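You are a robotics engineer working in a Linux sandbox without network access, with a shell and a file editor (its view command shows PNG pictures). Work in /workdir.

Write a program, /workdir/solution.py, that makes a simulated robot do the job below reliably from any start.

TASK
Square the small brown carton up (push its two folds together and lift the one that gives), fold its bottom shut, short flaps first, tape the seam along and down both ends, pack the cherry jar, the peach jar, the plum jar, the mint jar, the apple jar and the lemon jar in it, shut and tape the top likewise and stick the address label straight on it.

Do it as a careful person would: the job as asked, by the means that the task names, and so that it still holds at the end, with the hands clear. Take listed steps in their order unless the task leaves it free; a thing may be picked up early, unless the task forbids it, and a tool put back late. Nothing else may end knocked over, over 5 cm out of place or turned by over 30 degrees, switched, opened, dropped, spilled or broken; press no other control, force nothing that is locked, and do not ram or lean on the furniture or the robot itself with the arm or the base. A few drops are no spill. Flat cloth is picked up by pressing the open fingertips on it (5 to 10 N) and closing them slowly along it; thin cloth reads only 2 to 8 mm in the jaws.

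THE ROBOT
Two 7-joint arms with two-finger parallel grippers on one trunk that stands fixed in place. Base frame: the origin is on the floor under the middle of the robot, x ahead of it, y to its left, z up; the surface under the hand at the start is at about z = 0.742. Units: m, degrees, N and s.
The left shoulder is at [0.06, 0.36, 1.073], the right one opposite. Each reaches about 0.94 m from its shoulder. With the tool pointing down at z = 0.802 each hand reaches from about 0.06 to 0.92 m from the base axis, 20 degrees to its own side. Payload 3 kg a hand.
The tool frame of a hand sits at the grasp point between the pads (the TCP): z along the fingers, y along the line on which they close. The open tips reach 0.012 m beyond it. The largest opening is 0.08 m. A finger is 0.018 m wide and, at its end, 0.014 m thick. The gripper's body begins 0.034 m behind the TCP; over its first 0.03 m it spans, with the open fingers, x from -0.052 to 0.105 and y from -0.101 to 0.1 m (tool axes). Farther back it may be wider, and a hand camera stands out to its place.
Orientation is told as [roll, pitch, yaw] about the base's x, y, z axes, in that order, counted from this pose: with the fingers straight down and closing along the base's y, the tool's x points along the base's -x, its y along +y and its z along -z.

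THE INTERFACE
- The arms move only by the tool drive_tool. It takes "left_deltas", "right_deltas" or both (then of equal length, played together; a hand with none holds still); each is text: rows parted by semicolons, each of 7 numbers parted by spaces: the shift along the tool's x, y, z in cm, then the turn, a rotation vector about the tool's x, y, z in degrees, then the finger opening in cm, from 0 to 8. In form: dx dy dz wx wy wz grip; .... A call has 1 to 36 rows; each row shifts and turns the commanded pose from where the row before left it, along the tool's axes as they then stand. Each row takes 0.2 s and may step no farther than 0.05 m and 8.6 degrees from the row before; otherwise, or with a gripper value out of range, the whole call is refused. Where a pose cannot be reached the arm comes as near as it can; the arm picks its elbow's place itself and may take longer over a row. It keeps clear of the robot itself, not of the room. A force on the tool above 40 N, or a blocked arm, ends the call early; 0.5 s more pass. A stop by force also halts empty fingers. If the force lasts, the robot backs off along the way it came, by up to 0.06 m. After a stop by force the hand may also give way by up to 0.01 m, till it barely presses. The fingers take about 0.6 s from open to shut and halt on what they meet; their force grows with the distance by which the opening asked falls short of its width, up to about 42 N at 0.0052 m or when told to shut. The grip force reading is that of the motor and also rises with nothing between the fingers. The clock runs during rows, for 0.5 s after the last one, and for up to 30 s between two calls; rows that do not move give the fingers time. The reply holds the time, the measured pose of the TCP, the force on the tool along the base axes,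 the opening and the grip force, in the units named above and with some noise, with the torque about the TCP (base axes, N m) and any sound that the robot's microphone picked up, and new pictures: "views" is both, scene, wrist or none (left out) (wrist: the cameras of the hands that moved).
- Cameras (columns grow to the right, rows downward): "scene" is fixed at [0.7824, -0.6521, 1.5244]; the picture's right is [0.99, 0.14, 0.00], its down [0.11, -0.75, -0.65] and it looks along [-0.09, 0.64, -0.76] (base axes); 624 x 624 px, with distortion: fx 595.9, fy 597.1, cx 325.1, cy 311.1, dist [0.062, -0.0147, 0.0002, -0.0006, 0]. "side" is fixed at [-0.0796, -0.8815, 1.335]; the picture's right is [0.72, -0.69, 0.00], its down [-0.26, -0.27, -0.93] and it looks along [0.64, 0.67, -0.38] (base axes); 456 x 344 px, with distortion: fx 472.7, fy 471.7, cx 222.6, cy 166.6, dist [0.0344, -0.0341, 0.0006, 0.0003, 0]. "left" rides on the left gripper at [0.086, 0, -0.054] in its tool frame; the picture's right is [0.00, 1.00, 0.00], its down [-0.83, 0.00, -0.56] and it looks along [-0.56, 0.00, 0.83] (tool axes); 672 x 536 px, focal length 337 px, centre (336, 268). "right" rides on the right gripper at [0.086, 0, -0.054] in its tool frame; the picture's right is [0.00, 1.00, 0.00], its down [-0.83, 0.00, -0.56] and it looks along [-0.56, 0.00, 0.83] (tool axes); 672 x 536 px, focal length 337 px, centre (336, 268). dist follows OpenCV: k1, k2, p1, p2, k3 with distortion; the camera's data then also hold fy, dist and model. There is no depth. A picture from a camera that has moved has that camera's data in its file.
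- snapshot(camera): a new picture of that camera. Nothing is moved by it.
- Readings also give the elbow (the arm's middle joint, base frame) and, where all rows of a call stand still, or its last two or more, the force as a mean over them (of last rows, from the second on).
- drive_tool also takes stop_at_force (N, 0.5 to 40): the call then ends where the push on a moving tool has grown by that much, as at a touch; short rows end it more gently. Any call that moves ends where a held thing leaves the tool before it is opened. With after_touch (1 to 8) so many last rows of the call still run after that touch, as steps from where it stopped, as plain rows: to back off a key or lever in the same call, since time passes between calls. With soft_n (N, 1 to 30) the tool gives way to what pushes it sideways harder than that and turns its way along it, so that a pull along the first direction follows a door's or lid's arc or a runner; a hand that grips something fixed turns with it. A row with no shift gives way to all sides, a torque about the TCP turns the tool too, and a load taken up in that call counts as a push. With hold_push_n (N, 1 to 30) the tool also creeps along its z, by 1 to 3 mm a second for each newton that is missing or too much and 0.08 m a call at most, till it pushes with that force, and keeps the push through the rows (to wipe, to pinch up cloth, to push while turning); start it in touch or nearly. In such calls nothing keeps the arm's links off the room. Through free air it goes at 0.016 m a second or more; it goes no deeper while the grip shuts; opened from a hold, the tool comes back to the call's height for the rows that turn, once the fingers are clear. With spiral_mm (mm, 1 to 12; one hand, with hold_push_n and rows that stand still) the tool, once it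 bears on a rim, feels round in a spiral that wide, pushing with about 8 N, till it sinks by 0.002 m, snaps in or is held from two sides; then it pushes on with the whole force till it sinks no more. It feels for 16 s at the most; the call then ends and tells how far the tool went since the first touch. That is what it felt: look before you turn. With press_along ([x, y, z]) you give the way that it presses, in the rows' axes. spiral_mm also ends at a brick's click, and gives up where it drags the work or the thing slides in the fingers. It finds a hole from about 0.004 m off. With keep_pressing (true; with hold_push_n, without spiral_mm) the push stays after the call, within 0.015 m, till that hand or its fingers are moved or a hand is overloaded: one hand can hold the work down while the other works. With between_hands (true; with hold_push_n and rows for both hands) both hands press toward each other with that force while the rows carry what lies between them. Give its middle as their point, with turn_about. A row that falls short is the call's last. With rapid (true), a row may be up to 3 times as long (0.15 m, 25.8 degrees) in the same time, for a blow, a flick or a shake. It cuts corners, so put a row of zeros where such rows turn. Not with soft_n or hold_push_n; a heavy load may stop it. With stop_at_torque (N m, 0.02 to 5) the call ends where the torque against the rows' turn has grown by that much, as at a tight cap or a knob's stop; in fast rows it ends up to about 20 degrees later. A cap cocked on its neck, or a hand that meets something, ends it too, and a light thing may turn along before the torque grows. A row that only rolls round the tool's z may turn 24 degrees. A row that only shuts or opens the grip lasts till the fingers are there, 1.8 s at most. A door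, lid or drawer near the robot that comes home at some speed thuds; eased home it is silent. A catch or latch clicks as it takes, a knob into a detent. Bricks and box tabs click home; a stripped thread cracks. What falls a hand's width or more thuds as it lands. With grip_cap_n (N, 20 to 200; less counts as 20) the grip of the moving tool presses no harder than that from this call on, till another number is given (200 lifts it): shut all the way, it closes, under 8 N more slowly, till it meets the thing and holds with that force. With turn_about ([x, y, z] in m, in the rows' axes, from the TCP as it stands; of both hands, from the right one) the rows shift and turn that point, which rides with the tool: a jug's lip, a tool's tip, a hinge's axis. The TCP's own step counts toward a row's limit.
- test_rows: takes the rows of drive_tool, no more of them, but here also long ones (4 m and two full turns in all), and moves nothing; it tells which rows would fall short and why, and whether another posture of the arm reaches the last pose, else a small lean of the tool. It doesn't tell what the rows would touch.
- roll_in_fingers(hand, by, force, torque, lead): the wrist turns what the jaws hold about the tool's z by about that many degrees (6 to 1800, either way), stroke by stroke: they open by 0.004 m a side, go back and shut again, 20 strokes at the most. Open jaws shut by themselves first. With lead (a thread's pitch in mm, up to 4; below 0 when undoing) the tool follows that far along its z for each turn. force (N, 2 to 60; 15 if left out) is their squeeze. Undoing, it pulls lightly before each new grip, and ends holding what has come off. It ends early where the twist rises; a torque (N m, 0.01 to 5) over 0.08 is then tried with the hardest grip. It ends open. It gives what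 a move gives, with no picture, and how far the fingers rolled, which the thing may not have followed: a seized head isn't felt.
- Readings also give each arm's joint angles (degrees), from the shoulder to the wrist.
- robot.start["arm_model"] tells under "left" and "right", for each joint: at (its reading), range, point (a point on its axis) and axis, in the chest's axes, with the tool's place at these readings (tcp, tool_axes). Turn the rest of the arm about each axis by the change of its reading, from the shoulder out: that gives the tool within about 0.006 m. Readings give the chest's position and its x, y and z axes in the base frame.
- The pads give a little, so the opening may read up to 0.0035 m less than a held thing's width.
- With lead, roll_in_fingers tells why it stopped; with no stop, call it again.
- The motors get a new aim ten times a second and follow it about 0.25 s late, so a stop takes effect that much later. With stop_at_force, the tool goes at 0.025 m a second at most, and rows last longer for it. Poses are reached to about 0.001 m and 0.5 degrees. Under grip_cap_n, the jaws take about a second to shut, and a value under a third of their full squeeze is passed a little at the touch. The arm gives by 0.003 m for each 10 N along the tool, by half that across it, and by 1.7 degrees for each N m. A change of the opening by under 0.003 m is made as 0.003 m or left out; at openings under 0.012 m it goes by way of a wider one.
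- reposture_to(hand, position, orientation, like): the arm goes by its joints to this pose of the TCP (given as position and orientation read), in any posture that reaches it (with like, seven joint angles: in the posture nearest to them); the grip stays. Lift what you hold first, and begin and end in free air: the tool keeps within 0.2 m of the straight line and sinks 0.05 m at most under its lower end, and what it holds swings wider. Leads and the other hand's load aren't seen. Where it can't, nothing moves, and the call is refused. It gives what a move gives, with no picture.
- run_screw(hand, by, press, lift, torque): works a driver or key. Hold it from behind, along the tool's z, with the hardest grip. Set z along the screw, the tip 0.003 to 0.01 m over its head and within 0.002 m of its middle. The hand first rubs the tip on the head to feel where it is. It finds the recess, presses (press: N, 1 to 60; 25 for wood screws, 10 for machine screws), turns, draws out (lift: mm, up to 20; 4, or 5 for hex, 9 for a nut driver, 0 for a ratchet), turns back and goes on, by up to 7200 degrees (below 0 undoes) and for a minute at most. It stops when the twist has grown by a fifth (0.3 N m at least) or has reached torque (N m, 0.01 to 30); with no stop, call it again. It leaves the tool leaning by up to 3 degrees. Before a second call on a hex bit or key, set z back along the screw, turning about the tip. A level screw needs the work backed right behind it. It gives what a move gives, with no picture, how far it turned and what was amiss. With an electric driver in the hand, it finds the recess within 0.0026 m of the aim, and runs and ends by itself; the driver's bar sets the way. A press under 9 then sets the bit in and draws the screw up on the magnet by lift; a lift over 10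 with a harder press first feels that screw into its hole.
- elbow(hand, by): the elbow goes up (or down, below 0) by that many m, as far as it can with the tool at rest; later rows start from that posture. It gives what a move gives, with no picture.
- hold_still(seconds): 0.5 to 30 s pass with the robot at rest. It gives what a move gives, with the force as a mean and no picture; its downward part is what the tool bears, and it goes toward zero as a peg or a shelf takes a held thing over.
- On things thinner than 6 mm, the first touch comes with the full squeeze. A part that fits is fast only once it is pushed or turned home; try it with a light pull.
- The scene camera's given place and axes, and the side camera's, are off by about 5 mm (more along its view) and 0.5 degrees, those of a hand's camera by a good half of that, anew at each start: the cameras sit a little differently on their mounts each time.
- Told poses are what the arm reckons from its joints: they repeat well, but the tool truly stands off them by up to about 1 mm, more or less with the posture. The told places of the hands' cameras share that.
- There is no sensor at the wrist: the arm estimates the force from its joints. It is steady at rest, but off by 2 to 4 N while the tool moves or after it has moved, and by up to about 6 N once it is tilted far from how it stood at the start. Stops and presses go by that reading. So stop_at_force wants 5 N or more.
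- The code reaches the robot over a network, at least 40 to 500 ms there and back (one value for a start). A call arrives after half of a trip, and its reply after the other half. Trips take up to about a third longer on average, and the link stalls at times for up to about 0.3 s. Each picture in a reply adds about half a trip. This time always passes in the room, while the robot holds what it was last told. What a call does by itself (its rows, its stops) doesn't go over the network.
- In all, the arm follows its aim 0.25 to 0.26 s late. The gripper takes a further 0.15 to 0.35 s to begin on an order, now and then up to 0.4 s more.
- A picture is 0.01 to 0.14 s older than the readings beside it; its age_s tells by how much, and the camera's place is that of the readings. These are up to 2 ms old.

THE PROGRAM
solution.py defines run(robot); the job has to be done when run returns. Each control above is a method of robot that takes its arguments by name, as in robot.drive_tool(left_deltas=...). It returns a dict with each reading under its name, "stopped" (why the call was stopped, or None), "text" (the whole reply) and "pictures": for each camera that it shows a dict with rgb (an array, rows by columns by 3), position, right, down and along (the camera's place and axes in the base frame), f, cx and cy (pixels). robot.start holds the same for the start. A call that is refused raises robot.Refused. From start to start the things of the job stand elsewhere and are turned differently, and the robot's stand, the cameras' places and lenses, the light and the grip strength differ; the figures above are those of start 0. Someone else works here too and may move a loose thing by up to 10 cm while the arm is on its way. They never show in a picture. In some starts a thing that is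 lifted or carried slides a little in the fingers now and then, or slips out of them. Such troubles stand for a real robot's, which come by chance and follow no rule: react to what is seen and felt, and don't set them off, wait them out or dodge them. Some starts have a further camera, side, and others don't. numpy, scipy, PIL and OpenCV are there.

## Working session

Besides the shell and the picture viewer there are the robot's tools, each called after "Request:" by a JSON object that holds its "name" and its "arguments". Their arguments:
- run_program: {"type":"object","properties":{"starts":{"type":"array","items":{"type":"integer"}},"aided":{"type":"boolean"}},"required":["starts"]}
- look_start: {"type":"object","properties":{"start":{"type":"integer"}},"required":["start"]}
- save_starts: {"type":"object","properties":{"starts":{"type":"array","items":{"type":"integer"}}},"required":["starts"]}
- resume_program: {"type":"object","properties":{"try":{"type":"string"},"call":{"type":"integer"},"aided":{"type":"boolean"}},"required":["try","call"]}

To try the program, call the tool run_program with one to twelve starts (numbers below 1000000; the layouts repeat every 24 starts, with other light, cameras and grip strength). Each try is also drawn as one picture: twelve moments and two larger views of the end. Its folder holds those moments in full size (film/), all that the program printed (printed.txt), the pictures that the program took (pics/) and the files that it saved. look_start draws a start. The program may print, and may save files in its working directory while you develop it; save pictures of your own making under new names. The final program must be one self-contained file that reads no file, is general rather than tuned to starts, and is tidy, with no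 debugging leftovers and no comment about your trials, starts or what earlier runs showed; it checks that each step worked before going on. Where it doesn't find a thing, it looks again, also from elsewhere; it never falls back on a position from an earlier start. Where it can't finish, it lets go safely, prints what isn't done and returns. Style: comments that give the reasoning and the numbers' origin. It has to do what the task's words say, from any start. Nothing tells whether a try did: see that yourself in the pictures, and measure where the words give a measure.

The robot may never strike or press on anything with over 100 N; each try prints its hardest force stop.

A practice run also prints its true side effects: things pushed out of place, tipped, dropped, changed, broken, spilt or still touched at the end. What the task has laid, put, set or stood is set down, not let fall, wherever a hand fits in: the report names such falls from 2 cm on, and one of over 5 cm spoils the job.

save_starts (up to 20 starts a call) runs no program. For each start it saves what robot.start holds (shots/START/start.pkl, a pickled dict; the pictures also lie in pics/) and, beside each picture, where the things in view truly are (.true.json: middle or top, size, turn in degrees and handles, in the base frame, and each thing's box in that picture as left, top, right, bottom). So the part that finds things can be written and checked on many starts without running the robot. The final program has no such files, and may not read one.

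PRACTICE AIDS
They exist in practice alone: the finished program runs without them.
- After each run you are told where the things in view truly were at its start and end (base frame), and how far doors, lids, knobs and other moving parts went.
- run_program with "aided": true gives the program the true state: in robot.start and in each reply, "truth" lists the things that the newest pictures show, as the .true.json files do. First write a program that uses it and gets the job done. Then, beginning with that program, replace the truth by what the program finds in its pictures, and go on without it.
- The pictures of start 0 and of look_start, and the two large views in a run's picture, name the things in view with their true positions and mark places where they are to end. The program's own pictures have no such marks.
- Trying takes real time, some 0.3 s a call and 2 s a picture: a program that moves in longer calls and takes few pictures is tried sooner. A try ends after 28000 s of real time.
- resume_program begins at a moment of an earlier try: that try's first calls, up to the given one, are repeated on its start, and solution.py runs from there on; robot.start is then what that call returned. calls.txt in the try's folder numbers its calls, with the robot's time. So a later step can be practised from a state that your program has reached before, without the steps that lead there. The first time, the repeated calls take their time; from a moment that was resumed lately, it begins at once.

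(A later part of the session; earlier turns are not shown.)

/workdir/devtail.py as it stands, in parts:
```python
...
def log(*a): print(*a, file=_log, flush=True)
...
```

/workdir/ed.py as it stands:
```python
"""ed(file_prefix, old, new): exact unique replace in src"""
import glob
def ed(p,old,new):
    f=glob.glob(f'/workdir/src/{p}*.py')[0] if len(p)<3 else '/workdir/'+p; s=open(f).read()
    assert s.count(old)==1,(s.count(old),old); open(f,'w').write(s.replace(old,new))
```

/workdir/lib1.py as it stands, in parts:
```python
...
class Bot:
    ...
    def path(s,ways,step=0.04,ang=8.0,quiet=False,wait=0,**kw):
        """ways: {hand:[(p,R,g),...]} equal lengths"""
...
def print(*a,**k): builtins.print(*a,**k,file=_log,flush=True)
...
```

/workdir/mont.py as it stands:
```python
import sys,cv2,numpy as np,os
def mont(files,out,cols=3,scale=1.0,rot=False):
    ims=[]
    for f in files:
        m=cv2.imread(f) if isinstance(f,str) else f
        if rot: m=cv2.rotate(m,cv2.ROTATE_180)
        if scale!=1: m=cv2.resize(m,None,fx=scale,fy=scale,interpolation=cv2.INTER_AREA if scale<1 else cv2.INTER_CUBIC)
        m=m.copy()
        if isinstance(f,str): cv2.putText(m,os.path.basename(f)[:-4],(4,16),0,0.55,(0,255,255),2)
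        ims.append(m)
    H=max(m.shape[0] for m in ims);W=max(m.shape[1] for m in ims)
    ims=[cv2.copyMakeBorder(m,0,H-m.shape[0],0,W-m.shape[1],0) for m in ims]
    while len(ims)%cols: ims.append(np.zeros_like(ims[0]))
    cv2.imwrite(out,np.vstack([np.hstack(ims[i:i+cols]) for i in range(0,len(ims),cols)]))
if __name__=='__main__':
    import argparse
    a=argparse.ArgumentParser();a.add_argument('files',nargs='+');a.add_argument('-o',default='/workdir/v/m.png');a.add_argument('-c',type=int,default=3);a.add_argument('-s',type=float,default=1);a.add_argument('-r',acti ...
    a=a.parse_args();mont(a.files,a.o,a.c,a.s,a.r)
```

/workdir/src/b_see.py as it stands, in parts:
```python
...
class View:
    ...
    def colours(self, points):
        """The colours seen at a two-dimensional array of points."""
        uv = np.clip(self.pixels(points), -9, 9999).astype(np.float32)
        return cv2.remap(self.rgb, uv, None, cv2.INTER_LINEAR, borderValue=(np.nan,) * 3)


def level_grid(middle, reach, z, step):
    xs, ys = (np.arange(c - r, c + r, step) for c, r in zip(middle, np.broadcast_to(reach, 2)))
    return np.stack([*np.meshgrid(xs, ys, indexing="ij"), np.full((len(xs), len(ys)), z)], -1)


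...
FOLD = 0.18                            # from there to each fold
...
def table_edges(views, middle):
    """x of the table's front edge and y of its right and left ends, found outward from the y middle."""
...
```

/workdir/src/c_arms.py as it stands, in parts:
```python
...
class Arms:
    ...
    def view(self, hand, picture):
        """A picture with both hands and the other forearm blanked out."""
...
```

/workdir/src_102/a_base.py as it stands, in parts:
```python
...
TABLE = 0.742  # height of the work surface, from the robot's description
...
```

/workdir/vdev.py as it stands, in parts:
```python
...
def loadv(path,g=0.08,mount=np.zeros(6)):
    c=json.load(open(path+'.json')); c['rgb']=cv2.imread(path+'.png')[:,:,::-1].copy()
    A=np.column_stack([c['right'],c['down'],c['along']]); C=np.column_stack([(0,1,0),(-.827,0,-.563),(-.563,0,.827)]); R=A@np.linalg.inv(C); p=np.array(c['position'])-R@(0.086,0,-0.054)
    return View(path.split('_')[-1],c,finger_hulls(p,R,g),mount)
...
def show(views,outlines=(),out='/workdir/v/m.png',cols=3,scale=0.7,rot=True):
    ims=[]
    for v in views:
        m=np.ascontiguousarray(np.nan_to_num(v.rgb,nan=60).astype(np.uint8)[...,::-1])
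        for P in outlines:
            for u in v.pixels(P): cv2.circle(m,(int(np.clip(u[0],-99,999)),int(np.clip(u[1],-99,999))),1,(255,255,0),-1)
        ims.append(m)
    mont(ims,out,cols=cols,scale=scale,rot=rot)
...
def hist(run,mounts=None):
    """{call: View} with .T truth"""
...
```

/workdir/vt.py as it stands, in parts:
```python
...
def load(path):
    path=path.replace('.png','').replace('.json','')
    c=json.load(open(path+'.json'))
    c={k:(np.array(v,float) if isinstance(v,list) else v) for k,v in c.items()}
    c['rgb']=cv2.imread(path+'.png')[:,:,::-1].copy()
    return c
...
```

```bash
cd /workdir; sed -n 760,990p src/f_job.py; ls runs/110_start201 runs/110_start201/pics | head -60
```

```text
            return Pose(place, turn(Z, yaw) @ down(180, 0, roll - 90), grip)

        ahead = turn(Z, heading)
        pinch = carrying(lying + ahead @ vec(0.022 - rim, HALF_W, -0.058), heading, 0, 4)
        arms.repose("left", Pose((0.48, work.origin[1] + 0.18, 1.08), down(-90), 4))
        arms.repose("left", pinch + ahead @ vec(-0.08, 0.02, 0.12), (50, 32, 0, 135, -120, 85, -14))
        arms.go("left", pinch - 0.05 * ahead[:, 0], pinch, step=0.02, wait=1)
        self.pinch_flap("left")
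        stand, arc = work.at(0.01, HALF_W, FLAP - 0.022), []
        for roll in np.linspace(0, 90, 13):
            place = pinch.place + (stand - pinch.place) * roll / 90
            place[2] = TABLE + 0.025 + (pinch.place[2] - TABLE) * cos(roll) + (stand[2] - TABLE) * sin(roll)
            arc.append(carrying(place, heading + (work.heading - heading) * roll / 90, roll))
        arms.go("left", *arc, step=0.02)
        arms.go("left", carrying(stand, work.heading, 90), step=0.006, wait=2)
        arms.set_grip("left", 3)
        arms.shift("left", 0.1 * Z)
        self.box = work

    # ------------------------------------------------------------ packing

    def pack(self):
        self.room.carton = self.box
        for name, slot in zip(JAR_TINTS, SLOTS):
            hand = self.hand_for(name)
            self.get_in(name, slot)
            self.shove_carton(hand, 0)
        self.flank()
        views = []
        for pair in self.side_views("not all the jars are seen to stand in the carton"):
            views += pair
            self.spread = self.find_box(pair, self.spread) or self.spread
            lids = gather_lids(views, self.box.origin[:2], 0.13, TABLE + 1.5 * CARD + JAR_H)
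            if sum(self.room.in_carton(lid_place(group)) for group in lids) >= len(SLOTS):
                self.room.carton = None
                return

    def get_in(self, name, slot):
        for _ in range(5):
            with suppress(Cramped):
                if self.carry(name, self.pack_jar, *slot):
                    return
                continue
            try:  # it was moved to where only a leaning hand gets it,
                self.carry(name, self.set_aside)
            except Cramped:  # or under a flap, so the carton gives way by a flap's width
                self.shove_carton(self.hand_for(name), -FLAP * SIDE[self.hand_for(name)])
        raise Trouble(f"the {name} jar does not get into the carton")

    def shove_carton(self, hand, offset):
        """Draws the open carton sideways by the inside of a long wall, till it stands that far left of its place."""
        arms, box = self.arms, self.box
        way, yaw = offset - self.work.local(box.origin)[1], box.heading + SLOTS[0][2]
        if abs(way) < 0.025:
            return
        # In line with its balance point it does not turn. It weighs about as much as half a jar.
        a = sum(a for a, _ in self.packed) / (len(self.packed) + 0.5)
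        wall = box.at(a, 0, -0.005) + np.sign(way) * box.axes @ vec(-0.006, HALF_W - 0.019, 0)  # the fingers' corner
        shift = way * self.work.left
        path = box.at(0, 0, -0.005), wall, wall + shift, box.at(0, 0, 0.01) + shift, box.at(0, 0, 0.11) + shift
        arms.go(hand, arms.aim[hand].raised_to(TRANSIT).opened(0))
        self.swing_to(hand, box.at(0, 0, 0.11), yaw, 0)
        arms.go(hand, *[upright_grip(place, yaw, 0, 0) for place in path], step=0.008)
        self.box = Frame(*(box.origin + shift)[:2], box.heading, box.origin[2])
        self.flank()
        self.spread = self.look_at_box(self.spread)
        self.room.carton = self.box

    def pack_jar(self, hand, name, a, n, yaw, lean, push):
        arms, side = self.arms, SIDE[hand]
        self.take_jar(hand, name, [PACK_GRIP], [lean])
        del self.room.jars[name]
        box = self.box
        yaw += box.heading

        def at(a, n, h, grip=0):
            return upright_grip(box.at(a, n, h), yaw, lean, grip)

        # The jar comes in from the side, between the short flaps. At the ends the floor is two cards thick.
        low = TABLE + (2 * CARD if a else CARD) + JAR_H + PACK_GRIP - UPRIGHT
        arms.go(hand, arms.aim[hand].raised_to(TRANSIT), step=0.03)
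        self.swing_to(hand, box.at(0.9 * a, 0.17 * side, 0.11), yaw, lean)
        arms.go(hand, at(0.9 * a, n, 0.11), at(a, n, 0.06), wait=1)
        arms.go(hand, at(a, n, low + 0.006), step=0.012, wait=1)
        arms.go(hand, at(a, n, low), step=0.003, wait=2)
        if not self.holds_jar(hand):
            raise Slipped(name)
        arms.set_grip(hand, 5.4)
        arms.shift(hand, 0.025 * Z, step=0.012)
        if push:
            arms.go(hand, at(a, n - 0.045 * push, low + 0.025), at(a, n - 0.045 * push, low), step=0.012, wait=1)
            arms.go(hand, at(a, 0.0115 * push, low), step=0.005, wait=2)
            arms.go(hand, at(a, 0.005 * push, low), at(a, 0.005 * push, low + 0.03), step=0.015)
        self.packed.append(vec(a, 0.048 * push if push else n))
        arms.go(hand, at(0.8 * a, 0, 0.11, JAR_OPEN))

    # ------------------------------------------------------------ the label

    def take_label(self):
        arms, room = self.arms, self.room
        for shift in (0, -0.04, 0.02, -0.02):
            label = room.label
            arms.repose("right", Pose(label.at(shift - 0.07, 0, 0.17), label.down(), 8))
            label, _, share = locate(arms.look("right"), label_outline, whiteness, LABEL_Z, label.pose, 0.12, 21)
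            if share < 0.6:
                continue
            room.label = label
            # Its near end sticks out of the feeder. It is pinched a little above its plane, so as not to lever it.
            # Without a slant the wrist would not bend far enough for a feeder that is turned to the left.
            slant = np.clip(label.heading - bearing("right", label.origin) - 5, 0, 20)
            pinch = label_pose(label.at(LABEL_BITE - LABEL_L / 2, 0, 0.004), label.heading, slant, 3)
            arms.repose("right", *HALF_OVER)
            arms.repose("right", pinch - 0.06 * label.along + 0.12 * Z, LABEL_POSTURE)
            arms.go("right", pinch - 0.04 * label.along, pinch, step=0.02, wait=1)
            arms.set_grip("right", 1.4)
            arms.set_grip("right", 0, grip_cap_n=25)
            arms.shift("right", 0.02 * Z, step=0.005)
            arms.shift("right", 0.04 * Z + 0.01 * label.along, step=0.008)
            arms.shift("right", 0.07 * Z + 0.01 * label.along, step=0.015)
            return slant
        raise Trouble("the label is not to be seen")

    def lay_label(self, slant):
        arms, box, free = self.arms, self.box, LABEL_L - LABEL_BITE

        def laying(h, back=0.0, grip=0):
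            """The label hangs at 46 degrees. Its far end lands first, and the hand sinks round that end."""
            chord = free - np.interp(h, [0.018, 0.05], [0.0025, 0.0005])
            a = LABEL_L / 2 - np.sqrt(chord ** 2 - min(h, 0.07) ** 2)
            return label_pose(box.at(a - back, LABEL_N, CARD / 2 + h), box.heading, slant, grip)

        arms.go("right", laying(0.13), laying(0.09), step=0.03, wait=2)
        arms.go("right", *map(laying, (0.07, 0.06, 0.05, 0.04, 0.03, 0.024, 0.019)), step=0.006, wait=1)
        # The glue holds on to the lower finger, which is therefore drawn out slowly, along the label.
        arms.set_grip("right", 1.2)
        arms.go("right", laying(0.019, 0.035, 1.2), step=0.004, wait=1)
        arms.go("right", label_pose(box.at(-0.12, LABEL_N, 0.14), box.heading, slant, 1.2))

    def dab_label(self):
        """From the middle outward, with about 10 N. Rubbing would drag the carton along."""
        arms, box = self.arms, self.box

        def dabbing(a, h, grip):
            return Pose(box.at(a, LABEL_N, CARD / 2 + TIP + h), box.down(), grip)

        heights = (0.012, *np.arange(0.005, -0.004, -CREEP), -0.003, -0.003, 0.012, 0.012)
        arms.repose("right", *HALF_OVER)
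        arms.repose("right", dabbing(0, 0.15, 0))
        for grip in (0, 4):
            arms.go("right", dabbing(0, 0.02, grip), wait=2)
            arms.go("right", *[dabbing(0.016 * place, h, grip) for place in (0, 1, 2, 3, -1, -2, -3) for h in heights])
        arms.shift("right", 0.1 * Z)

    def stick_label(self):
        """A label that is not on the carton afterwards may have stayed on its feeder, and is looked for there."""
        for _ in range(3):
            self.withdraw("left")
            with suppress(Slipped):
                self.lay_label(self.take_label())
                self.dab_label()
            self.arms.go("right", self.arms.aim["right"].raised_to(0.98).opened(8))
            self.flank()
            self.look_at_box((90, 90))
            label, _, share = locate(self.arms.look(*HANDS), label_outline, whiteness, UPRIGHT + CARD / 2,
                                     (*self.box.at(0, LABEL_N)[:2], self.box.heading), 0.04, 21)
            if share > 0.5:
                self.withdraw(*HANDS)
                if abs(label.heading - self.box.heading) > 5:
                    raise Trouble("the label does not lie straight")
                return
        raise Trouble("the label does not get onto the carton")

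    # ------------------------------------------------------------ all of it

    def steps(self):
        return [("find the things", self.survey),
                ("square the carton up", self.square_up),
                ("stand it bottom up", self.stand_bottom_up),
                ("spread the long bottom flaps", lambda: self.splay(11)),  # the pinching has bent them
                ("fold the bottom shut", lambda: self.fold_shut(112)),
                ("tape the bottom", self.tape),
                ("turn the carton over", self.turn_over),
                ("spread the long top flaps", lambda: self.splay(0)),
                ("pack the jars", self.pack),
                ("fold the top shut", lambda: self.fold_shut(106)),  # the jars stop the short flaps sooner
                ("tape the top", self.tape),
                ("stick the label on", self.stick_label)]

    def let_go(self):
        """Lays the gun back, lowers whatever else is held till it bears on something, and takes the hands away."""
        arms, failures = self.arms, (Trouble, self.arms.robot.Refused)
        for hand in HANDS:
            arms.aim[hand] = arms.reading(hand).opened(arms.aim[hand].grip)
        if self.hold and arms.opening("left") > GUN_HANDLE / 2:
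            with suppress(*failures):
                arms.shift("left", -0.1 * arms.aim["left"].axes @ self.hold.roller, step=0.005)  # 2 cm off the carton
            with suppress(*failures):
                self.put_gun_back()
        holding = [hand for hand in HANDS if arms.aim[hand].grip == 0 and arms.opening(hand) > 0.0015]
        with suppress(*failures):
            if holding:
                drop = min(arms.aim[hand].place[2] for hand in holding) - TABLE - 0.03
                arms.together({hand: [arms.aim[hand] - drop * Z] for hand in holding}, step=0.01, stop_at_force=6)
        for hand in HANDS:
            with suppress(*failures):
                arms.set_grip(hand, min(100 * arms.opening(hand) + 1.2, 8))
                arms.go(hand, arms.aim[hand].raised_to(1.05), step=0.015)


def run(robot):
    job = Job(robot)
    steps = job.steps()
    for index, (name, step) in enumerate(steps):
        try:
            step()
        except (Trouble, robot.Refused) as trouble:
            job.let_go()
            print(f"Stopped: {trouble}. Not done: {'; '.join(name for name, _ in steps[index:])}.")
            return
    print("The carton is packed, taped and labelled.")
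    if job.gun_home:
        print("Not done: the tape gun slipped out and could not be laid back in its place.")
runs/110_start201:
calls.txt
ck0.pkl
ck1.pkl
film
film.png
hist.pkl
log.txt
pics
printed.txt
solution.py

runs/110_start201/pics:
000_left.json
000_left.png
000_right.json
000_right.png
000_scene.json
000_scene.png
000_side.json
000_side.png
004_left.json
004_left.png
005_right.json
005_right.png
008_left.json
008_left.png
009_right.json
009_right.png
011_left.json
011_left.png
012_right.json
012_right.png
013_scene.json
013_scene.png
014_scene.json
014_scene.png
015_scene.json
015_scene.png
```

```bash
cd /workdir; grep -n "def table_edges" -A45 src/b_see.py; cat vdev.py; grep -h "room 0" runs/1*/log.txt | awk '{print $2,$3,$4}' | sort | awk '{printf "%.3f %.3f %.3f | ", $1,$2,$3}' | fold -w 4000 | head -5
```

```text
365:def table_edges(views, middle):
366-    """x of the table's front edge and y of its right and left ends, found outward from the y middle."""
367-    step = 0.002
368-    grid = level_grid((0.65, middle), (0.2, 0.75), TABLE, step)
369-    rgb = np.array([view.colours(grid) for view in views])
370-    wood = np.nanmax((rgb[..., 0] - rgb[..., 2]) / (rgb[..., 0] + rgb[..., 2] + 20), 0)  # one view is free of glare
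371-    # The wall and the next table are not brown; things on the table hide only part of a line across it.
372-    brown = np.nanpercentile(wood[len(wood) // 3:], 60, 0)
373-    plain = np.flatnonzero(cv2.blur(np.nan_to_num(brown), (1, 9))[:, 0] < 0.6 * np.nanmedian(brown))
374-    ys = grid[0, :, 1]
375-    right = max(ys[plain][ys[plain] < middle - 0.3], default=ys[0])
376-    left = min(ys[plain][ys[plain] > middle + 0.3], default=ys[-1])
377-    # The floor is wooden too, but darker.
378-    light = np.log(rgb.sum(-1) + 30)[:, :, (ys > right) & (ys < left)]
379-    rise = np.nan_to_num(np.nanmedian(light[:, 4:] - light[:, :-4], (0, 2)))
380-    return grid[rise.argmax() + 2, 0, 0], right, left
381-
382-
383-def locate(views, shape, feature, z, near, reach, swing, extra=(), extra_spread=()):
384-    """A thing within reach and swing of the pose near: its Frame, its shape's values, the fit's share."""
385-    headings = near[2] + np.arange(-swing, swing + 0.1, 3)
386-    starts = (search_outline(views, shape(*extra), feature, z, near[:2], reach, headings), near)
387-    values, share = max((fit_outline(views, shape, feature, z, [*start, *extra], [0.01, 0.01, 4, *extra_spread])
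388-                         for start in starts), key=lambda fit: fit[1])
389-    return Frame(*values[:3], z), values[3:], share
"""offline access to saved pictures as View objects"""
import sys,glob,json,pickle,cv2,numpy as np
def build(parts=None):
    return ''.join(open(f).read() for f in sorted(glob.glob('/workdir/src/*.py')))
exec(build())
np.set_printoptions(precision=4,suppress=True,linewidth=200)
def finger_hulls(p,R,g):
    F=np.array([(x,y,z) for x in(-.013,.013) for y,z in((-.004,.016),(.018,.016),(.03,-.02),(.03,-.05),(-.004,-.05))])
    return [p+((F+[0,g/2,0])*[1,s,1])@R.T for s in(1,-1)]
def loadv(path,g=0.08,mount=np.zeros(6)):
    c=json.load(open(path+'.json')); c['rgb']=cv2.imread(path+'.png')[:,:,::-1].copy()
    A=np.column_stack([c['right'],c['down'],c['along']]); C=np.column_stack([(0,1,0),(-.827,0,-.563),(-.563,0,.827)]); R=A@np.linalg.inv(C); p=np.array(c['position'])-R@(0.086,0,-0.054)
    return View(path.split('_')[-1],c,finger_hulls(p,R,g),mount)
def survey(s):
    d=glob.glob(f'/workdir/runs/051_start{s}')[0]
    return [loadv(f[:-4]) for f in sorted(glob.glob(d+'/pics/*t.png'))],pickle.load(open(d+'/truth.pkl','rb'))
NAMES='cherry peach plum mint apple lemon'.split()
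from mont import mont
def show(views,outlines=(),out='/workdir/v/m.png',cols=3,scale=0.7,rot=True):
    ims=[]
    for v in views:
        m=np.ascontiguousarray(np.nan_to_num(v.rgb,nan=60).astype(np.uint8)[...,::-1])
        for P in outlines:
            for u in v.pixels(P): cv2.circle(m,(int(np.clip(u[0],-99,999)),int(np.clip(u[1],-99,999))),1,(255,255,0),-1)
        ims.append(m)
    mont(ims,out,cols=cols,scale=scale,rot=rot)
def unpack(o):
    if isinstance(o,tuple) and o and isinstance(o[0],str): return {"F":Frame,"P":Pose}[o[0]](*o[1:])
    if isinstance(o,dict): return {k:unpack(v) for k,v in o.items()}
    return o
def ckpt(run,i=None):
    f=sorted(glob.glob(f'/workdir/runs/{run}/ck*.pkl'),key=lambda f:int(f.split('ck')[-1][:-4]))[-1] if i is None else f'/workdir/runs/{run}/ck{i}.pkl'
    return unpack(pickle.load(open(f,'rb')))
def hist(run,mounts=None):
    """{call: View} with .T truth"""
    H=pickle.load(open(f'/workdir/runs/{run}/hist.pkl','rb')); files=[f for f in sorted(glob.glob(f'/workdir/runs/{run}/pics/*t.png')) if not f.split('/')[-1].startswith('000')][-len(H):]
    mounts=mounts or ckpt(run)['arms']['mounts']; out={}
    for (n,cam,rep,T),f in zip(H,files):
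        assert f.endswith(cam+'.png')
        c=json.load(open(f[:-4]+'.json')); c['rgb']=cv2.imread(f)[:,:,::-1].copy()
        class R: start=rep
        A=Arms(R); A.mounts=mounts; v=out[n]=A.view(cam,c); v.T=T; v.file=f; v.arms=A
    return out
0.524 -0.427 0.587 | 0.524 -0.428 0.594 | 0.542 -0.328 0.682 | 0.544 -0.294 0.689 | 0.544 -0.326 0.690 | 0.544 -0.326 0.690 | 0.544 -0.327 0.689 | 0.544 -0.327 0.685 | 0.544 -0.327 0.685 | 0.544 -0.327 0.685 | 0.544 -0.328 0.692 | 0.544 -0.328 0.686 | 0.544 -0.328 0.688 | 0.544 -0.328 0.688 | 0.544 -0.328 0.688 | 0.544 -0.329 0.689 | 0.544 -0.329 0.687 | 0.544 -0.330 0.688 | 0.544 -0.377 0.635 | 0.544 -0.380 0.640 | 0.544 -0.426 0.594 | 0.544 -0.426 0.584 | 0.544 -0.426 0.584 | 0.544 -0.428 0.582 | 0.544 -0.428 0.590 | 0.544 -0.429 0.589 | 0.544 -0.429 0.587 | 0.544 -0.429 0.593 | 0.544 -0.429 0.585 | 0.544 -0.476 0.540 | 0.544 -0.477 0.539 | 0.544 -0.477 0.539 | 0.544 -0.477 0.541 | 0.544 -0.477 0.539 | 0.544 -0.480 0.546 | 0.546 -0.325 0.685 | 0.546 -0.326 0.686 | 0.546 -0.326 0.686 | 0.546 -0.327 0.693 | 0.546 -0.327 0.691 | 0.546 -0.328 0.688 | 0.546 -0.328 0.688 | 0.546 -0.329 0.687 | 0.546 -0.329 0.689 | 0.546 -0.329 0.683 | 0.546 -0.426 0.586 | 0.546 -0.426 0.592 | 0.546 -0.426 0.588 | 0.546 -0.426 0.588 | 0.546 -0.428 0.590 | 0.546 -0.428 0.588 | 0.546 -0.428 0.586 | 0.546 -0.429 0.595 | 0.546 -0.430 0.586 | 0.546 -0.432 0.590 | 0.548 -0.329 0.687 | 0.548 -0.426 0.586 | 0.548 -0.427 0.597 | 0.548 -0.476 0.542 | 0.778 -0.428 0.590 | 
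```

View /workdir/runs/110_start201/pics/004_left.png

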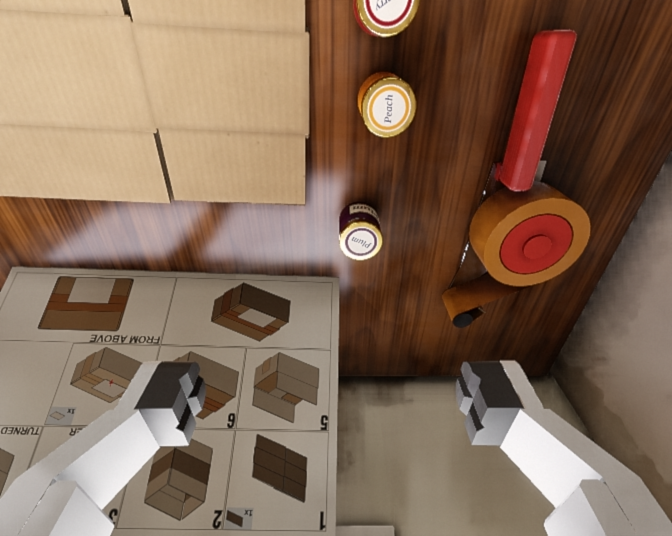

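```bash
cd /workdir; grep -l "room 0.524\|room 0.523" runs/1*/log.txt runs/09*/log.txt; cat > v/te.py <<'E'
exec(open('/workdir/vdev.py').read())
import os
def prof(views,middle):
    step = 0.002
    grid = level_grid((0.65, middle), (0.2, 0.75), TABLE, step)
    rgb = np.array([view.colours(grid) for view in views])
    return grid,rgb
out=[]
for run in sys.argv[1:]:
    H=hist(run); calls=sorted(H)[:6]; views=[H[c] for c in calls]
    grid,rgb=prof(views,0.025)
    f,r,l=table_edges(views,0.025); ys=grid[0,:,1]
    light = np.log(rgb.sum(-1) + 30)[:, :, (ys > r) & (ys < l)]
    rise = np.nan_to_num(np.nanmedian(light[:, 4:] - light[:, :-4], (0, 2)))
    print(run,f,r,l,[(round(grid[i+2,0,0],3),round(rise[i],2)) for i in np.argsort(-rise)[:8]])
    out.append(np.nan_to_num(np.nanmedian(rgb,0)).astype(np.uint8)[::-1,::-1,::-1])
cv2.imwrite('/workdir/v/m.png',np.vstack(out))
E
OMP_NUM_THREADS=1 timeout 300 python3 - 110_start201 110_start200 $(grep -l "room 0.524" runs/1*/log.txt | cut -d/ -f2) < v/te.py
```

```text
runs/103_start170/log.txt
runs/107_start194/log.txt
110_start201 0.7780000000000002 -0.4269999999999997 0.5890000000000012 [(np.float64(0.778), np.float32(0.05)), (np.float64(0.78), np.float32(0.05)), (np.float64(0.776), np.float32(0.04)), (np.float64(0.782), np.float32(0.04)), (np.float64(0.784), np.float32(0.04)), (np.float64(0.786), np.float32(0.04)), (np.float64(0.788), np.float32(0.04)), (np.float64(0.79), np.float32(0.03))]
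110_start200 0.544 -0.4269999999999997 0.5850000000000012 [(np.float64(0.544), np.float32(1.17)), (np.float64(0.546), np.float32(1.14)), (np.float64(0.548), np.float32(1.03)), (np.float64(0.542), np.float32(0.78)), (np.float64(0.55), np.float32(0.26)), (np.float64(0.8), np.float32(0.05)), (np.float64(0.802), np.float32(0.05)), (np.float64(0.72), np.float32(0.05))]
103_start170 0.522 -0.4249999999999997 0.5930000000000012 [(np.float64(0.522), np.float32(0.19)), (np.float64(0.52), np.float32(0.19)), (np.float64(0.518), np.float32(0.16)), (np.float64(0.524), np.float32(0.13)), (np.float64(0.516), np.float32(0.03)), (np.float64(0.782), np.float32(0.02)), (np.float64(0.604), np.float32(0.02)), (np.float64(0.784), np.float32(0.02))]
107_start194 0.524 -0.4269999999999997 0.5870000000000012 [(np.float64(0.524), np.float32(0.13)), (np.float64(0.522), np.float32(0.12)), (np.float64(0.52), np.float32(0.11)), (np.float64(0.518), np.float32(0.07)), (np.float64(0.526), np.float32(0.05)), (np.float64(0.784), np.float32(0.04)), (np.float64(0.786), np.float32(0.04)), (np.float64(0.782), np.float32(0.04))]
```

View /workdir/v/m.png

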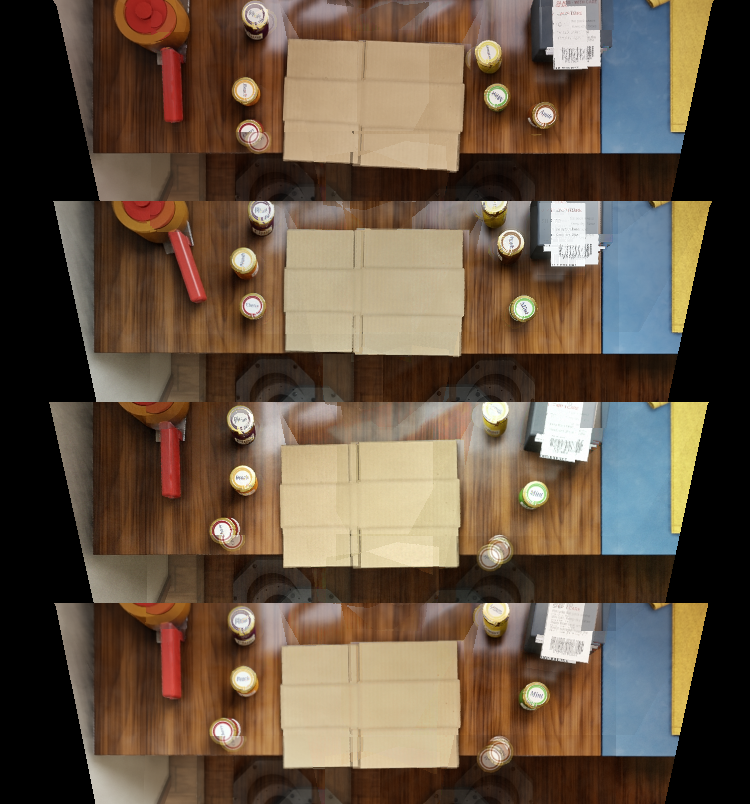

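```bash
cd /workdir; cat > /tmp/e.py <<'E'
from ed import ed
ed('b','''    # The floor is wooden too, but darker.
    light = np.log(rgb.sum(-1) + 30)[:, :, (ys > right) & (ys < left)]
    rise = np.nan_to_num(np.nanmedian(light[:, 4:] - light[:, :-4], (0, 2)))
''','''    # The floor is wooden too, but darker. The flat carton may overhang the edge, so that is looked for beside it.
    light = np.log(rgb.sum(-1) + 30)[:, :, (ys > right) & (ys < left) & (abs(ys - middle) > FOLD + 0.02)]
    rise = np.nan_to_num(np.nanpercentile(np.nanmedian(light[:, 4:] - light[:, :-4], 0), 70, 1))
''')
E
python3 /tmp/e.py; cat > v/te.py <<'E'
exec(open('/workdir/vdev.py').read())
import os
res=[]
for d in sorted(glob.glob('/workdir/runs/1[01]*_start*')+glob.glob('/workdir/runs/09[89]*_start*')):
    fs=[f for f in sorted(glob.glob(d+'/pics/*t.png'))][:8]
    if not os.path.exists(d+'/pics/004_left.png') and not os.path.exists(d+'/pics/004_right.png'): continue
    views=[loadv(f[:-4]) for f in fs]
    middle=np.mean([v.place[1] if hasattr(v,'place') else 0 for v in views[2:4]])
    pos=[json.load(open(f[:-4]+'.json'))['position'] for f in fs[2:4]]
    if abs(pos[0][2]-1.104)>0.01: continue
    middle=(pos[0][1]+pos[1][1])/2+0.02
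    step = 0.002
    grid = level_grid((0.65, middle), (0.2, 0.75), TABLE, step)
    f,right,left=table_edges(views,middle); ys=grid[0,:,1]
    rgb = np.array([view.colours(grid) for view in views])
    light = np.log(rgb.sum(-1) + 30)[:, :, (ys > right) & (ys < left) & (abs(ys - middle) > FOLD + 0.02)]
    rise = np.nan_to_num(np.nanpercentile(np.nanmedian(light[:, 4:] - light[:, :-4], 0), 70, 1))
    k=rise.argmax(); o=rise.copy(); o[max(k-5,0):k+6]=0
    res.append((rise[k],o.max(),f,d[-12:]))
res.sort()
print(len(res),'front range',min(r[2] for r in res),max(r[2] for r in res),'max other',max(r[1] for r in res))
for r in res[:6]: print(r)
E
OMP_NUM_THREADS=1 timeout 550 python3 - < v/te.py
```

```text
68 front range 0.54 0.55 max other 0.1970418
(np.float32(0.54741275), np.float32(0.06795978), np.float64(0.542), '102_start162')
(np.float32(0.56691897), np.float32(0.06587345), np.float64(0.546), '110_start203')
(np.float32(0.5946356), np.float32(0.060730413), np.float64(0.542), '102_start160')
(np.float32(0.6127076), np.float32(0.06659162), np.float64(0.544), '103_start168')
(np.float32(0.64402413), np.float32(0.061403863), np.float64(0.544), '105_start186')
(np.float32(0.6943111), np.float32(0.06438138), np.float64(0.546), '105_start182')
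```

```bash
cd /workdir; cat > v/x.py <<'E'
exec(open('/workdir/vdev.py').read())
H=hist('110_start202'); cs=sorted(H)[-4:]; print(cs)
show([H[c] for c in cs],cols=2,scale=0.7,rot=False)
E
OMP_NUM_THREADS=1 timeout 300 python3 - < v/x.py; grep -n "def find_fallen_jar" -A32 src/b_see.py; grep -n "def hand_parts" -A22 src/*.py
```

```text
[366, 368, 370, 372]
238:def find_fallen_jar(views, name, middle, reach):
239-    """A jar on its side shows a pale neck between its jam and its golden lid. Returns its Frame, lid ahead, or None."""
240-    # Four bands over its upper half, each at a distance from its middle and with a radius: foot, shoulder, neck, lid.
241-    bands = np.array([(a, r * sin(angle), r * cos(angle)) for angle in range(-75, 76, 25)
242-                      for a, r in ((-0.022, JAR_R), (0.008, JAR_R), (0.0145, 0.0205), (0.022, JAR_R))])
243-    jam = 1 - 0.93 * np.divide(JAR_TINTS[name], max(JAR_TINTS[name]))  # the ring's colour, but deeper
244-    hues = np.array([jam / jam.max(), jam / jam.max(), (1, 1, 1), (1, 0.8, 0.35)])
245-    z = TABLE + JAR_R + 0.005  # it lies on the table or on the flat carton
246-    middles, headings = level_grid(middle[:2], reach, z, 0.003).reshape(-1, 3), range(0, 360, 10)
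247-    scores = np.zeros((len(headings), len(middles)))
248-    for (index, heading), view in product(enumerate(headings), views):
249-        rgb = view.colours(middles[:, None] + bands @ turn(Z, heading).T).reshape(len(middles), -1, 4, 3) + 4
250-        rgb /= rgb.max(-1, keepdims=True)
251-        _, shoulder, neck, lid = rgb.min(-1).mean(1).T
252-        paler = np.maximum(neck - np.maximum(shoulder, lid), 0)
253-        scores[index] += np.nan_to_num(paler * np.exp(-norm(rgb - hues).mean(1).sum(1))) / len(views)
254-    index, best = np.unravel_index(scores.argmax(), scores.shape)
255-    return Frame(*middles[best, :2], headings[index], z) if scores.max() > 0.055 else None  # a jar gives 0.1 to 0.3
256-
257-
258-def fit_mounts(groups):
259-    """How each hand camera truly sits: a lid must come out at the same place from every side."""
260-    spread = np.repeat([0.002, 0.25], 3)  # the told mounts are off by about 3 mm and 0.3 degrees in all
261-
262-    def cost(values):
263-        mounts = dict(zip(HANDS, values.reshape(2, 6) * spread))
264-        misses = []
265-        for group in groups:
266-            for view, _, _ in group:
267-                view.remount(mounts[view.hand])
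268-            place = lid_place(group)
269-            misses += [(view.pixels(place) - pixel) / 0.5 for view, pixel, _ in group]
270-        return np.concatenate([values, *misses])
src/c_arms.py:48:def hand_parts(grip):
src/c_arms.py-49-    """The hand as convex parts in tool axes, from the robot's description and its pictures."""
src/c_arms.py-50-    xs, half = (-0.009, 0.009), grip / 200
src/c_arms.py-51-    finger = np.vstack([box_corners(xs, (half, half + 0.014), (TIP, 0)),
src/c_arms.py-52-                        box_corners(xs, (half, half + 0.013, half + 0.026), (-0.02, -0.034))])
src/c_arms.py-53-    boxes = [((-0.031, 0.031), (-0.05, 0.05), (-0.1, -0.034)), ((-0.022, 0.022), (-0.101, 0.101), (-0.1, -0.034)),
src/c_arms.py-54-             ((-0.052, -0.028), (-0.016, 0.016), (-0.077, -0.04)),   # a lump opposite the camera
src/c_arms.py-55-             ((0.079, 0.105), (-0.013, 0.013), (-0.075, -0.049)),    # the camera
src/c_arms.py-56-             ((0.03, 0.08), (-0.01, 0.01), (-0.085, -0.07)),         # its bracket
src/c_arms.py-57-             ((-0.045, 0.045), (-0.045, 0.045), (-0.25, -0.1))]      # the wrist
src/c_arms.py-58-    return [finger, finger * (1, -1, 1)] + [
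src/c_arms.py-59-        box_corners(*(np.linspace(low, high, int((high - low) / 0.02) + 2) for low, high in box)) for box in boxes]
src/c_arms.py-60-
src/c_arms.py-61-
src/c_arms.py-62-def wrist_of(hand, pose):
src/c_arms.py-63-    """By the arm's model the wrist lies 0.21 m behind the TCP and 0.088 m aside, toward the shoulder."""
src/c_arms.py-64-    aside = ((SHOULDER[hand] - pose.place) @ pose.axes)[:2]
src/c_arms.py-65-    return pose.world(np.append(0.088 * aside / norm(aside), -0.21))
src/c_arms.py-66-
src/c_arms.py-67-
src/c_arms.py-68-def spare_reach(hand, pose):
src/c_arms.py-69-    return 0.719 - norm(wrist_of(hand, pose) - SHOULDER[hand])  # the model's arm is that long when stretched
src/c_arms.py-70-
```

View /workdir/v/m.png

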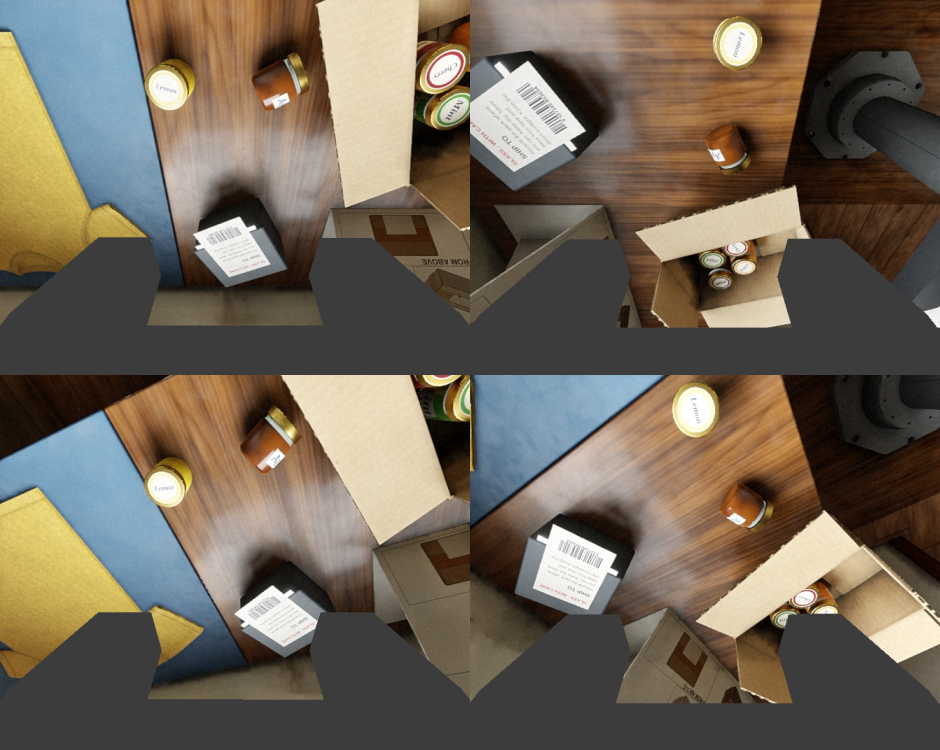

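```bash
cd /workdir; cat devtail.py | sed -n 1,200p; cat mk; grep -c "stand_up" runs/*/log.txt | grep -v ":0"
```

```text
# ================================================================ DEV
import sys, pickle, os, traceback, glob
np.set_printoptions(precision=4, suppress=True, linewidth=250)
_log = open("log.txt", "w")
def log(*a): print(*a, file=_log, flush=True)
def _pack(o):
    if isinstance(o, Frame): return ("F", *o.pose, o.origin[2])
    if isinstance(o, Pose): return ("P", o.place, o.axes, o.grip)
    if isinstance(o, dict): return {k: _pack(v) for k, v in o.items() if k not in ("robot", "pictures", "truth", "arms", "room", "hold")}
    return o
def _unpack(o):
    if isinstance(o, tuple) and o and isinstance(o[0], str): return {"F": Frame, "P": Pose}[o[0]](*o[1:])
    if isinstance(o, dict): return {k: _unpack(v) for k, v in o.items()}
    return o
def _where():
    f = sys._getframe(2); out = []
    while f and len(out) < 2:
        if isinstance(f.f_locals.get("self"), Job) and f.f_code.co_name[0] != "<": out.append("%s:%d" % (f.f_code.co_name, f.f_lineno))
        f = f.f_back
    return " ".join(out[:1])
class Proxy:
    def __init__(s, r): s.r, s.start, s.Refused, s.n, s.T, s.job, s.hist = r, r.start, r.Refused, 0, {}, None, []; s.truth(r.start)
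    def truth(s, rep):
        for t in rep.get("truth", []): s.T[t["name"].replace("small brown ", "")] = dict(t, n=s.n)
    def __getattr__(s, name):
        def call(**k):
            s.n += 1; w = _where(); rep = getattr(s.r, name)(**k); s.truth(rep)
            if name == "snapshot":
                if k["camera"] in HANDS: s.hist.append((s.n, k["camera"], {a: b for a, b in s.job.arms.reply.items() if a not in ("pictures", "truth")}, dict(s.T)))
                return rep
            hands = [k["hand"]] if "hand" in k else [h for h in HANDS if h + "_deltas" in k]
            line = "%d %s %s" % (s.n, w, "RP" if name == "reposture_to" else "")
            for h in hands:
                p = np.array(rep[h + "_position"]); lag = (p - (np.array(k["position"]) if "position" in k else s.job.arms.aim[h].place)) * 1000
                line += " |%s %.3f,%.3f,%.3f lag %.1f,%.1f,%.1f F %.0f,%.0f,%.0f g%.1f/%.0f q%s" % (h[0], *p, *lag, *rep[h + "_wrist_force"], rep[h + "_opening"] * 1000, rep[h + "_grip_force"], ",".join("%.0f" % q for q in rep[h + "_joint angles"]))
            if "left" in hands and s.job.hold is not None and "position" not in k:
                from_ = s.job.arms.reply; s.job.arms.reply = rep; A = s.job.arms; line += " K%.0f ROL %.1f,%.1f,%.1f T%.2f" % (s.job.hold.askew, *(A.lag("left", s.job.hold.roller) @ s.job.box.axes * 1000), np.dot(rep["left_torque"], s.job.box.left)); A.reply = from_
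            log(line, *[l for l in rep["text"].split("\n") if "heard" in l or "short by" in l], "STOP " + rep["stopped"] if rep["stopped"] else "")
            if TRACE and TRACE in w: log("       ", s.state())
            return rep
        return call
    def state(s, snap=True):
        if not s.T: return ""
        if snap: s.snapshot(camera="scene")
        T = s.T; out = "TRUTH"
        if "carton left wall" in T and "carton right wall" in T:
            l, r = (np.array(T["carton %s wall" % k]["centre"]) for k in ("left", "right")); c = (l + r) / 2
            out += " box %.4f %.4f %.4f psi %.1f age %d" % (*c, (np.degrees(np.arctan2(*(l - r)[1::-1])) + 90) % 180 - 90, s.n - min(T["carton %s wall" % k]["n"] for k in ("left", "right")))
        if "carton" in T: out += " ctn %s y%s t%s" % (T["carton"]["centre"], T["carton"]["yaw"], T["carton"]["tilt"])
        if TRACE and "red tape gun" in T: g = T["red tape gun"]; return out.split("age")[0] + "GUN %s %s y%s t%s age %d" % (g["centre"], g["handles"][0], g["yaw"], g["tilt"], s.n - g["n"])
        out += " " + " ".join("".join(w[:2] for w in k.split()[1:3]) + " %.0f" % t["now"] for k, t in T.items() if "now" in t and t["n"] > s.n - 4)
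        return out
    def things(s):
        return " ".join("%s %s%s" % (k[:5], ",".join("%.3f" % v for v in t.get("handles", [t["centre"]])[0]), " y%s t%s" % (t["yaw"], t["tilt"]) if "jar" not in k or t["tilt"] > 2 else "") for k, t in s.T.items() if "carton" not in k and "feeder" not in k and "yaw" in t)
_locate = locate
def locate(views, shape, *a, **k):
    F, extra, share = _locate(views, shape, *a, **k)
    log("  LOC %s %s %.4f %.4f %.1f" % (_where(), shape.__name__, *F.pose), np.round(extra, 3 if "gun" in shape.__name__ else 1), "share %.2f" % share)
    if "top" in shape.__name__ or "lying" in shape.__name__: log("     ", PROXY.state(PROXY.n > 8))
    return F, extra, share
_hub, _tc = hub_rim, tape_contrast
def hub_rim(v): r = _hub(v); log("  HUB", r); return r
def tape_contrast(*a): r = _tc(*a); log("  TAPE", np.round(r * 100)); return r
_notice = Room.notice_jars
def _notice2(self, *a, **k):
    seen = _notice(self, *a, **k)
    log("  JARS", *["%s %s" % (n[:3], ",".join("%.1f" % v for v in (self.jars[n][:2] - PROXY.T[n + " jar"]["centre"][:2]) * 1000) if n + " jar" in PROXY.T else self.jars[n][:2]) for n in seen])
    return seen
Room.notice_jars = _notice2
def run(robot):
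    global PROXY
    P = PROXY = Proxy(robot); first = 0
    if RESUME:
        cks = [(pickle.load(open("/workdir/runs/%s/ck%d.pkl" % r, "rb")), r) for r in RESUME]
        ck, (src, first) = min(cks, key=lambda c: sum(norm(np.subtract(c[0]["arms"]["reply"][h + "_position"], robot.start[h + "_position"])) for h in HANDS) + 1e-4 * abs(c[0]["arms"]["reply"]["clock"] - robot.start.get("clock", 0)))
        log("resumed from", src, first); P.n = ck["n"]; P.T = ck["T"]; P.start = ck["arms"]["reply"]
    job = P.job = Job(P)
    if RESUME:
        for o, k in ((job, "job"), (job.arms, "arms"), (job.room, "room")): o.__dict__.update(_unpack(ck[k]))
    try:
        if EXP: exec(EXP, dict(globals(), job=job, arms=job.arms, P=P, src=src if RESUME else None))
        for i, (name, step) in enumerate(job.steps()):
            if i < first: continue
            pickle.dump(dict(job=_pack(job.__dict__), arms=_pack(job.arms.__dict__), room=_pack(job.room.__dict__), n=P.n, T=P.T), open("ck%d.pkl" % i, "wb"))
            if i > max(LAST, first): break
            log("== STEP %d %s (call %d, t %.0f)" % (i, name, P.n, job.arms.reply["clock"]))
            step()
            log("   ", P.state()); log("   ", P.things())
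            if i == 0: log("    room", job.room.front, job.room.right, job.room.wall, "work", job.work.pose, "mounts", *job.arms.mounts.values(), "jars", *["%s %s" % (n[:3], p[:2]) for n, p in job.room.jars.items()])
        log("== END OK t %.0f" % job.arms.reply["clock"])
    except (Trouble, robot.Refused) as e:
        log("== TROUBLE", str(e)[:110], [f.name + ":%d" % f.lineno for f in traceback.extract_tb(e.__traceback__)][1:]); log("   ", P.state()); log("   ", P.things())
        if LET_GO: job.let_go()
    except Exception:
        log("== CRASH", traceback.format_exc())
    pickle.dump(P.hist, open("hist.pkl", "wb"))
#!/usr/bin/env python3
"""mk final | mk LAST [folder:step ...]   env: TRACE, LETGO, EXP=file"""
import sys,glob,pickle,os
src=''.join(open(f).read() for f in sorted(glob.glob('/workdir/src/*.py')))
if sys.argv[1]!='final':
    res=[(a.split(':')[0],int(a.split(':')[1])) for a in sys.argv[2:]]; E=os.environ
    src+=open('/workdir/devtail.py').read()+f'\nLAST={int(sys.argv[1])}\nRESUME={res}\nLET_GO={bool(E.get("LETGO"))}\nTRACE={E.get("TRACE","")!r}\nEXP={open(E["EXP"]).read() if "EXP" in E else ""!r}\n'
    for r in res: print(r,'resume call',pickle.load(open('/workdir/runs/%s/ck%d.pkl'%r,'rb'))['n'])
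compile(src,'solution.py','exec'); open('/workdir/solution.py','w').write(src)
runs/087_start104/log.txt:3
runs/088_start104/log.txt:12
runs/088_start110/log.txt:8
runs/110_start202/log.txt:1
```

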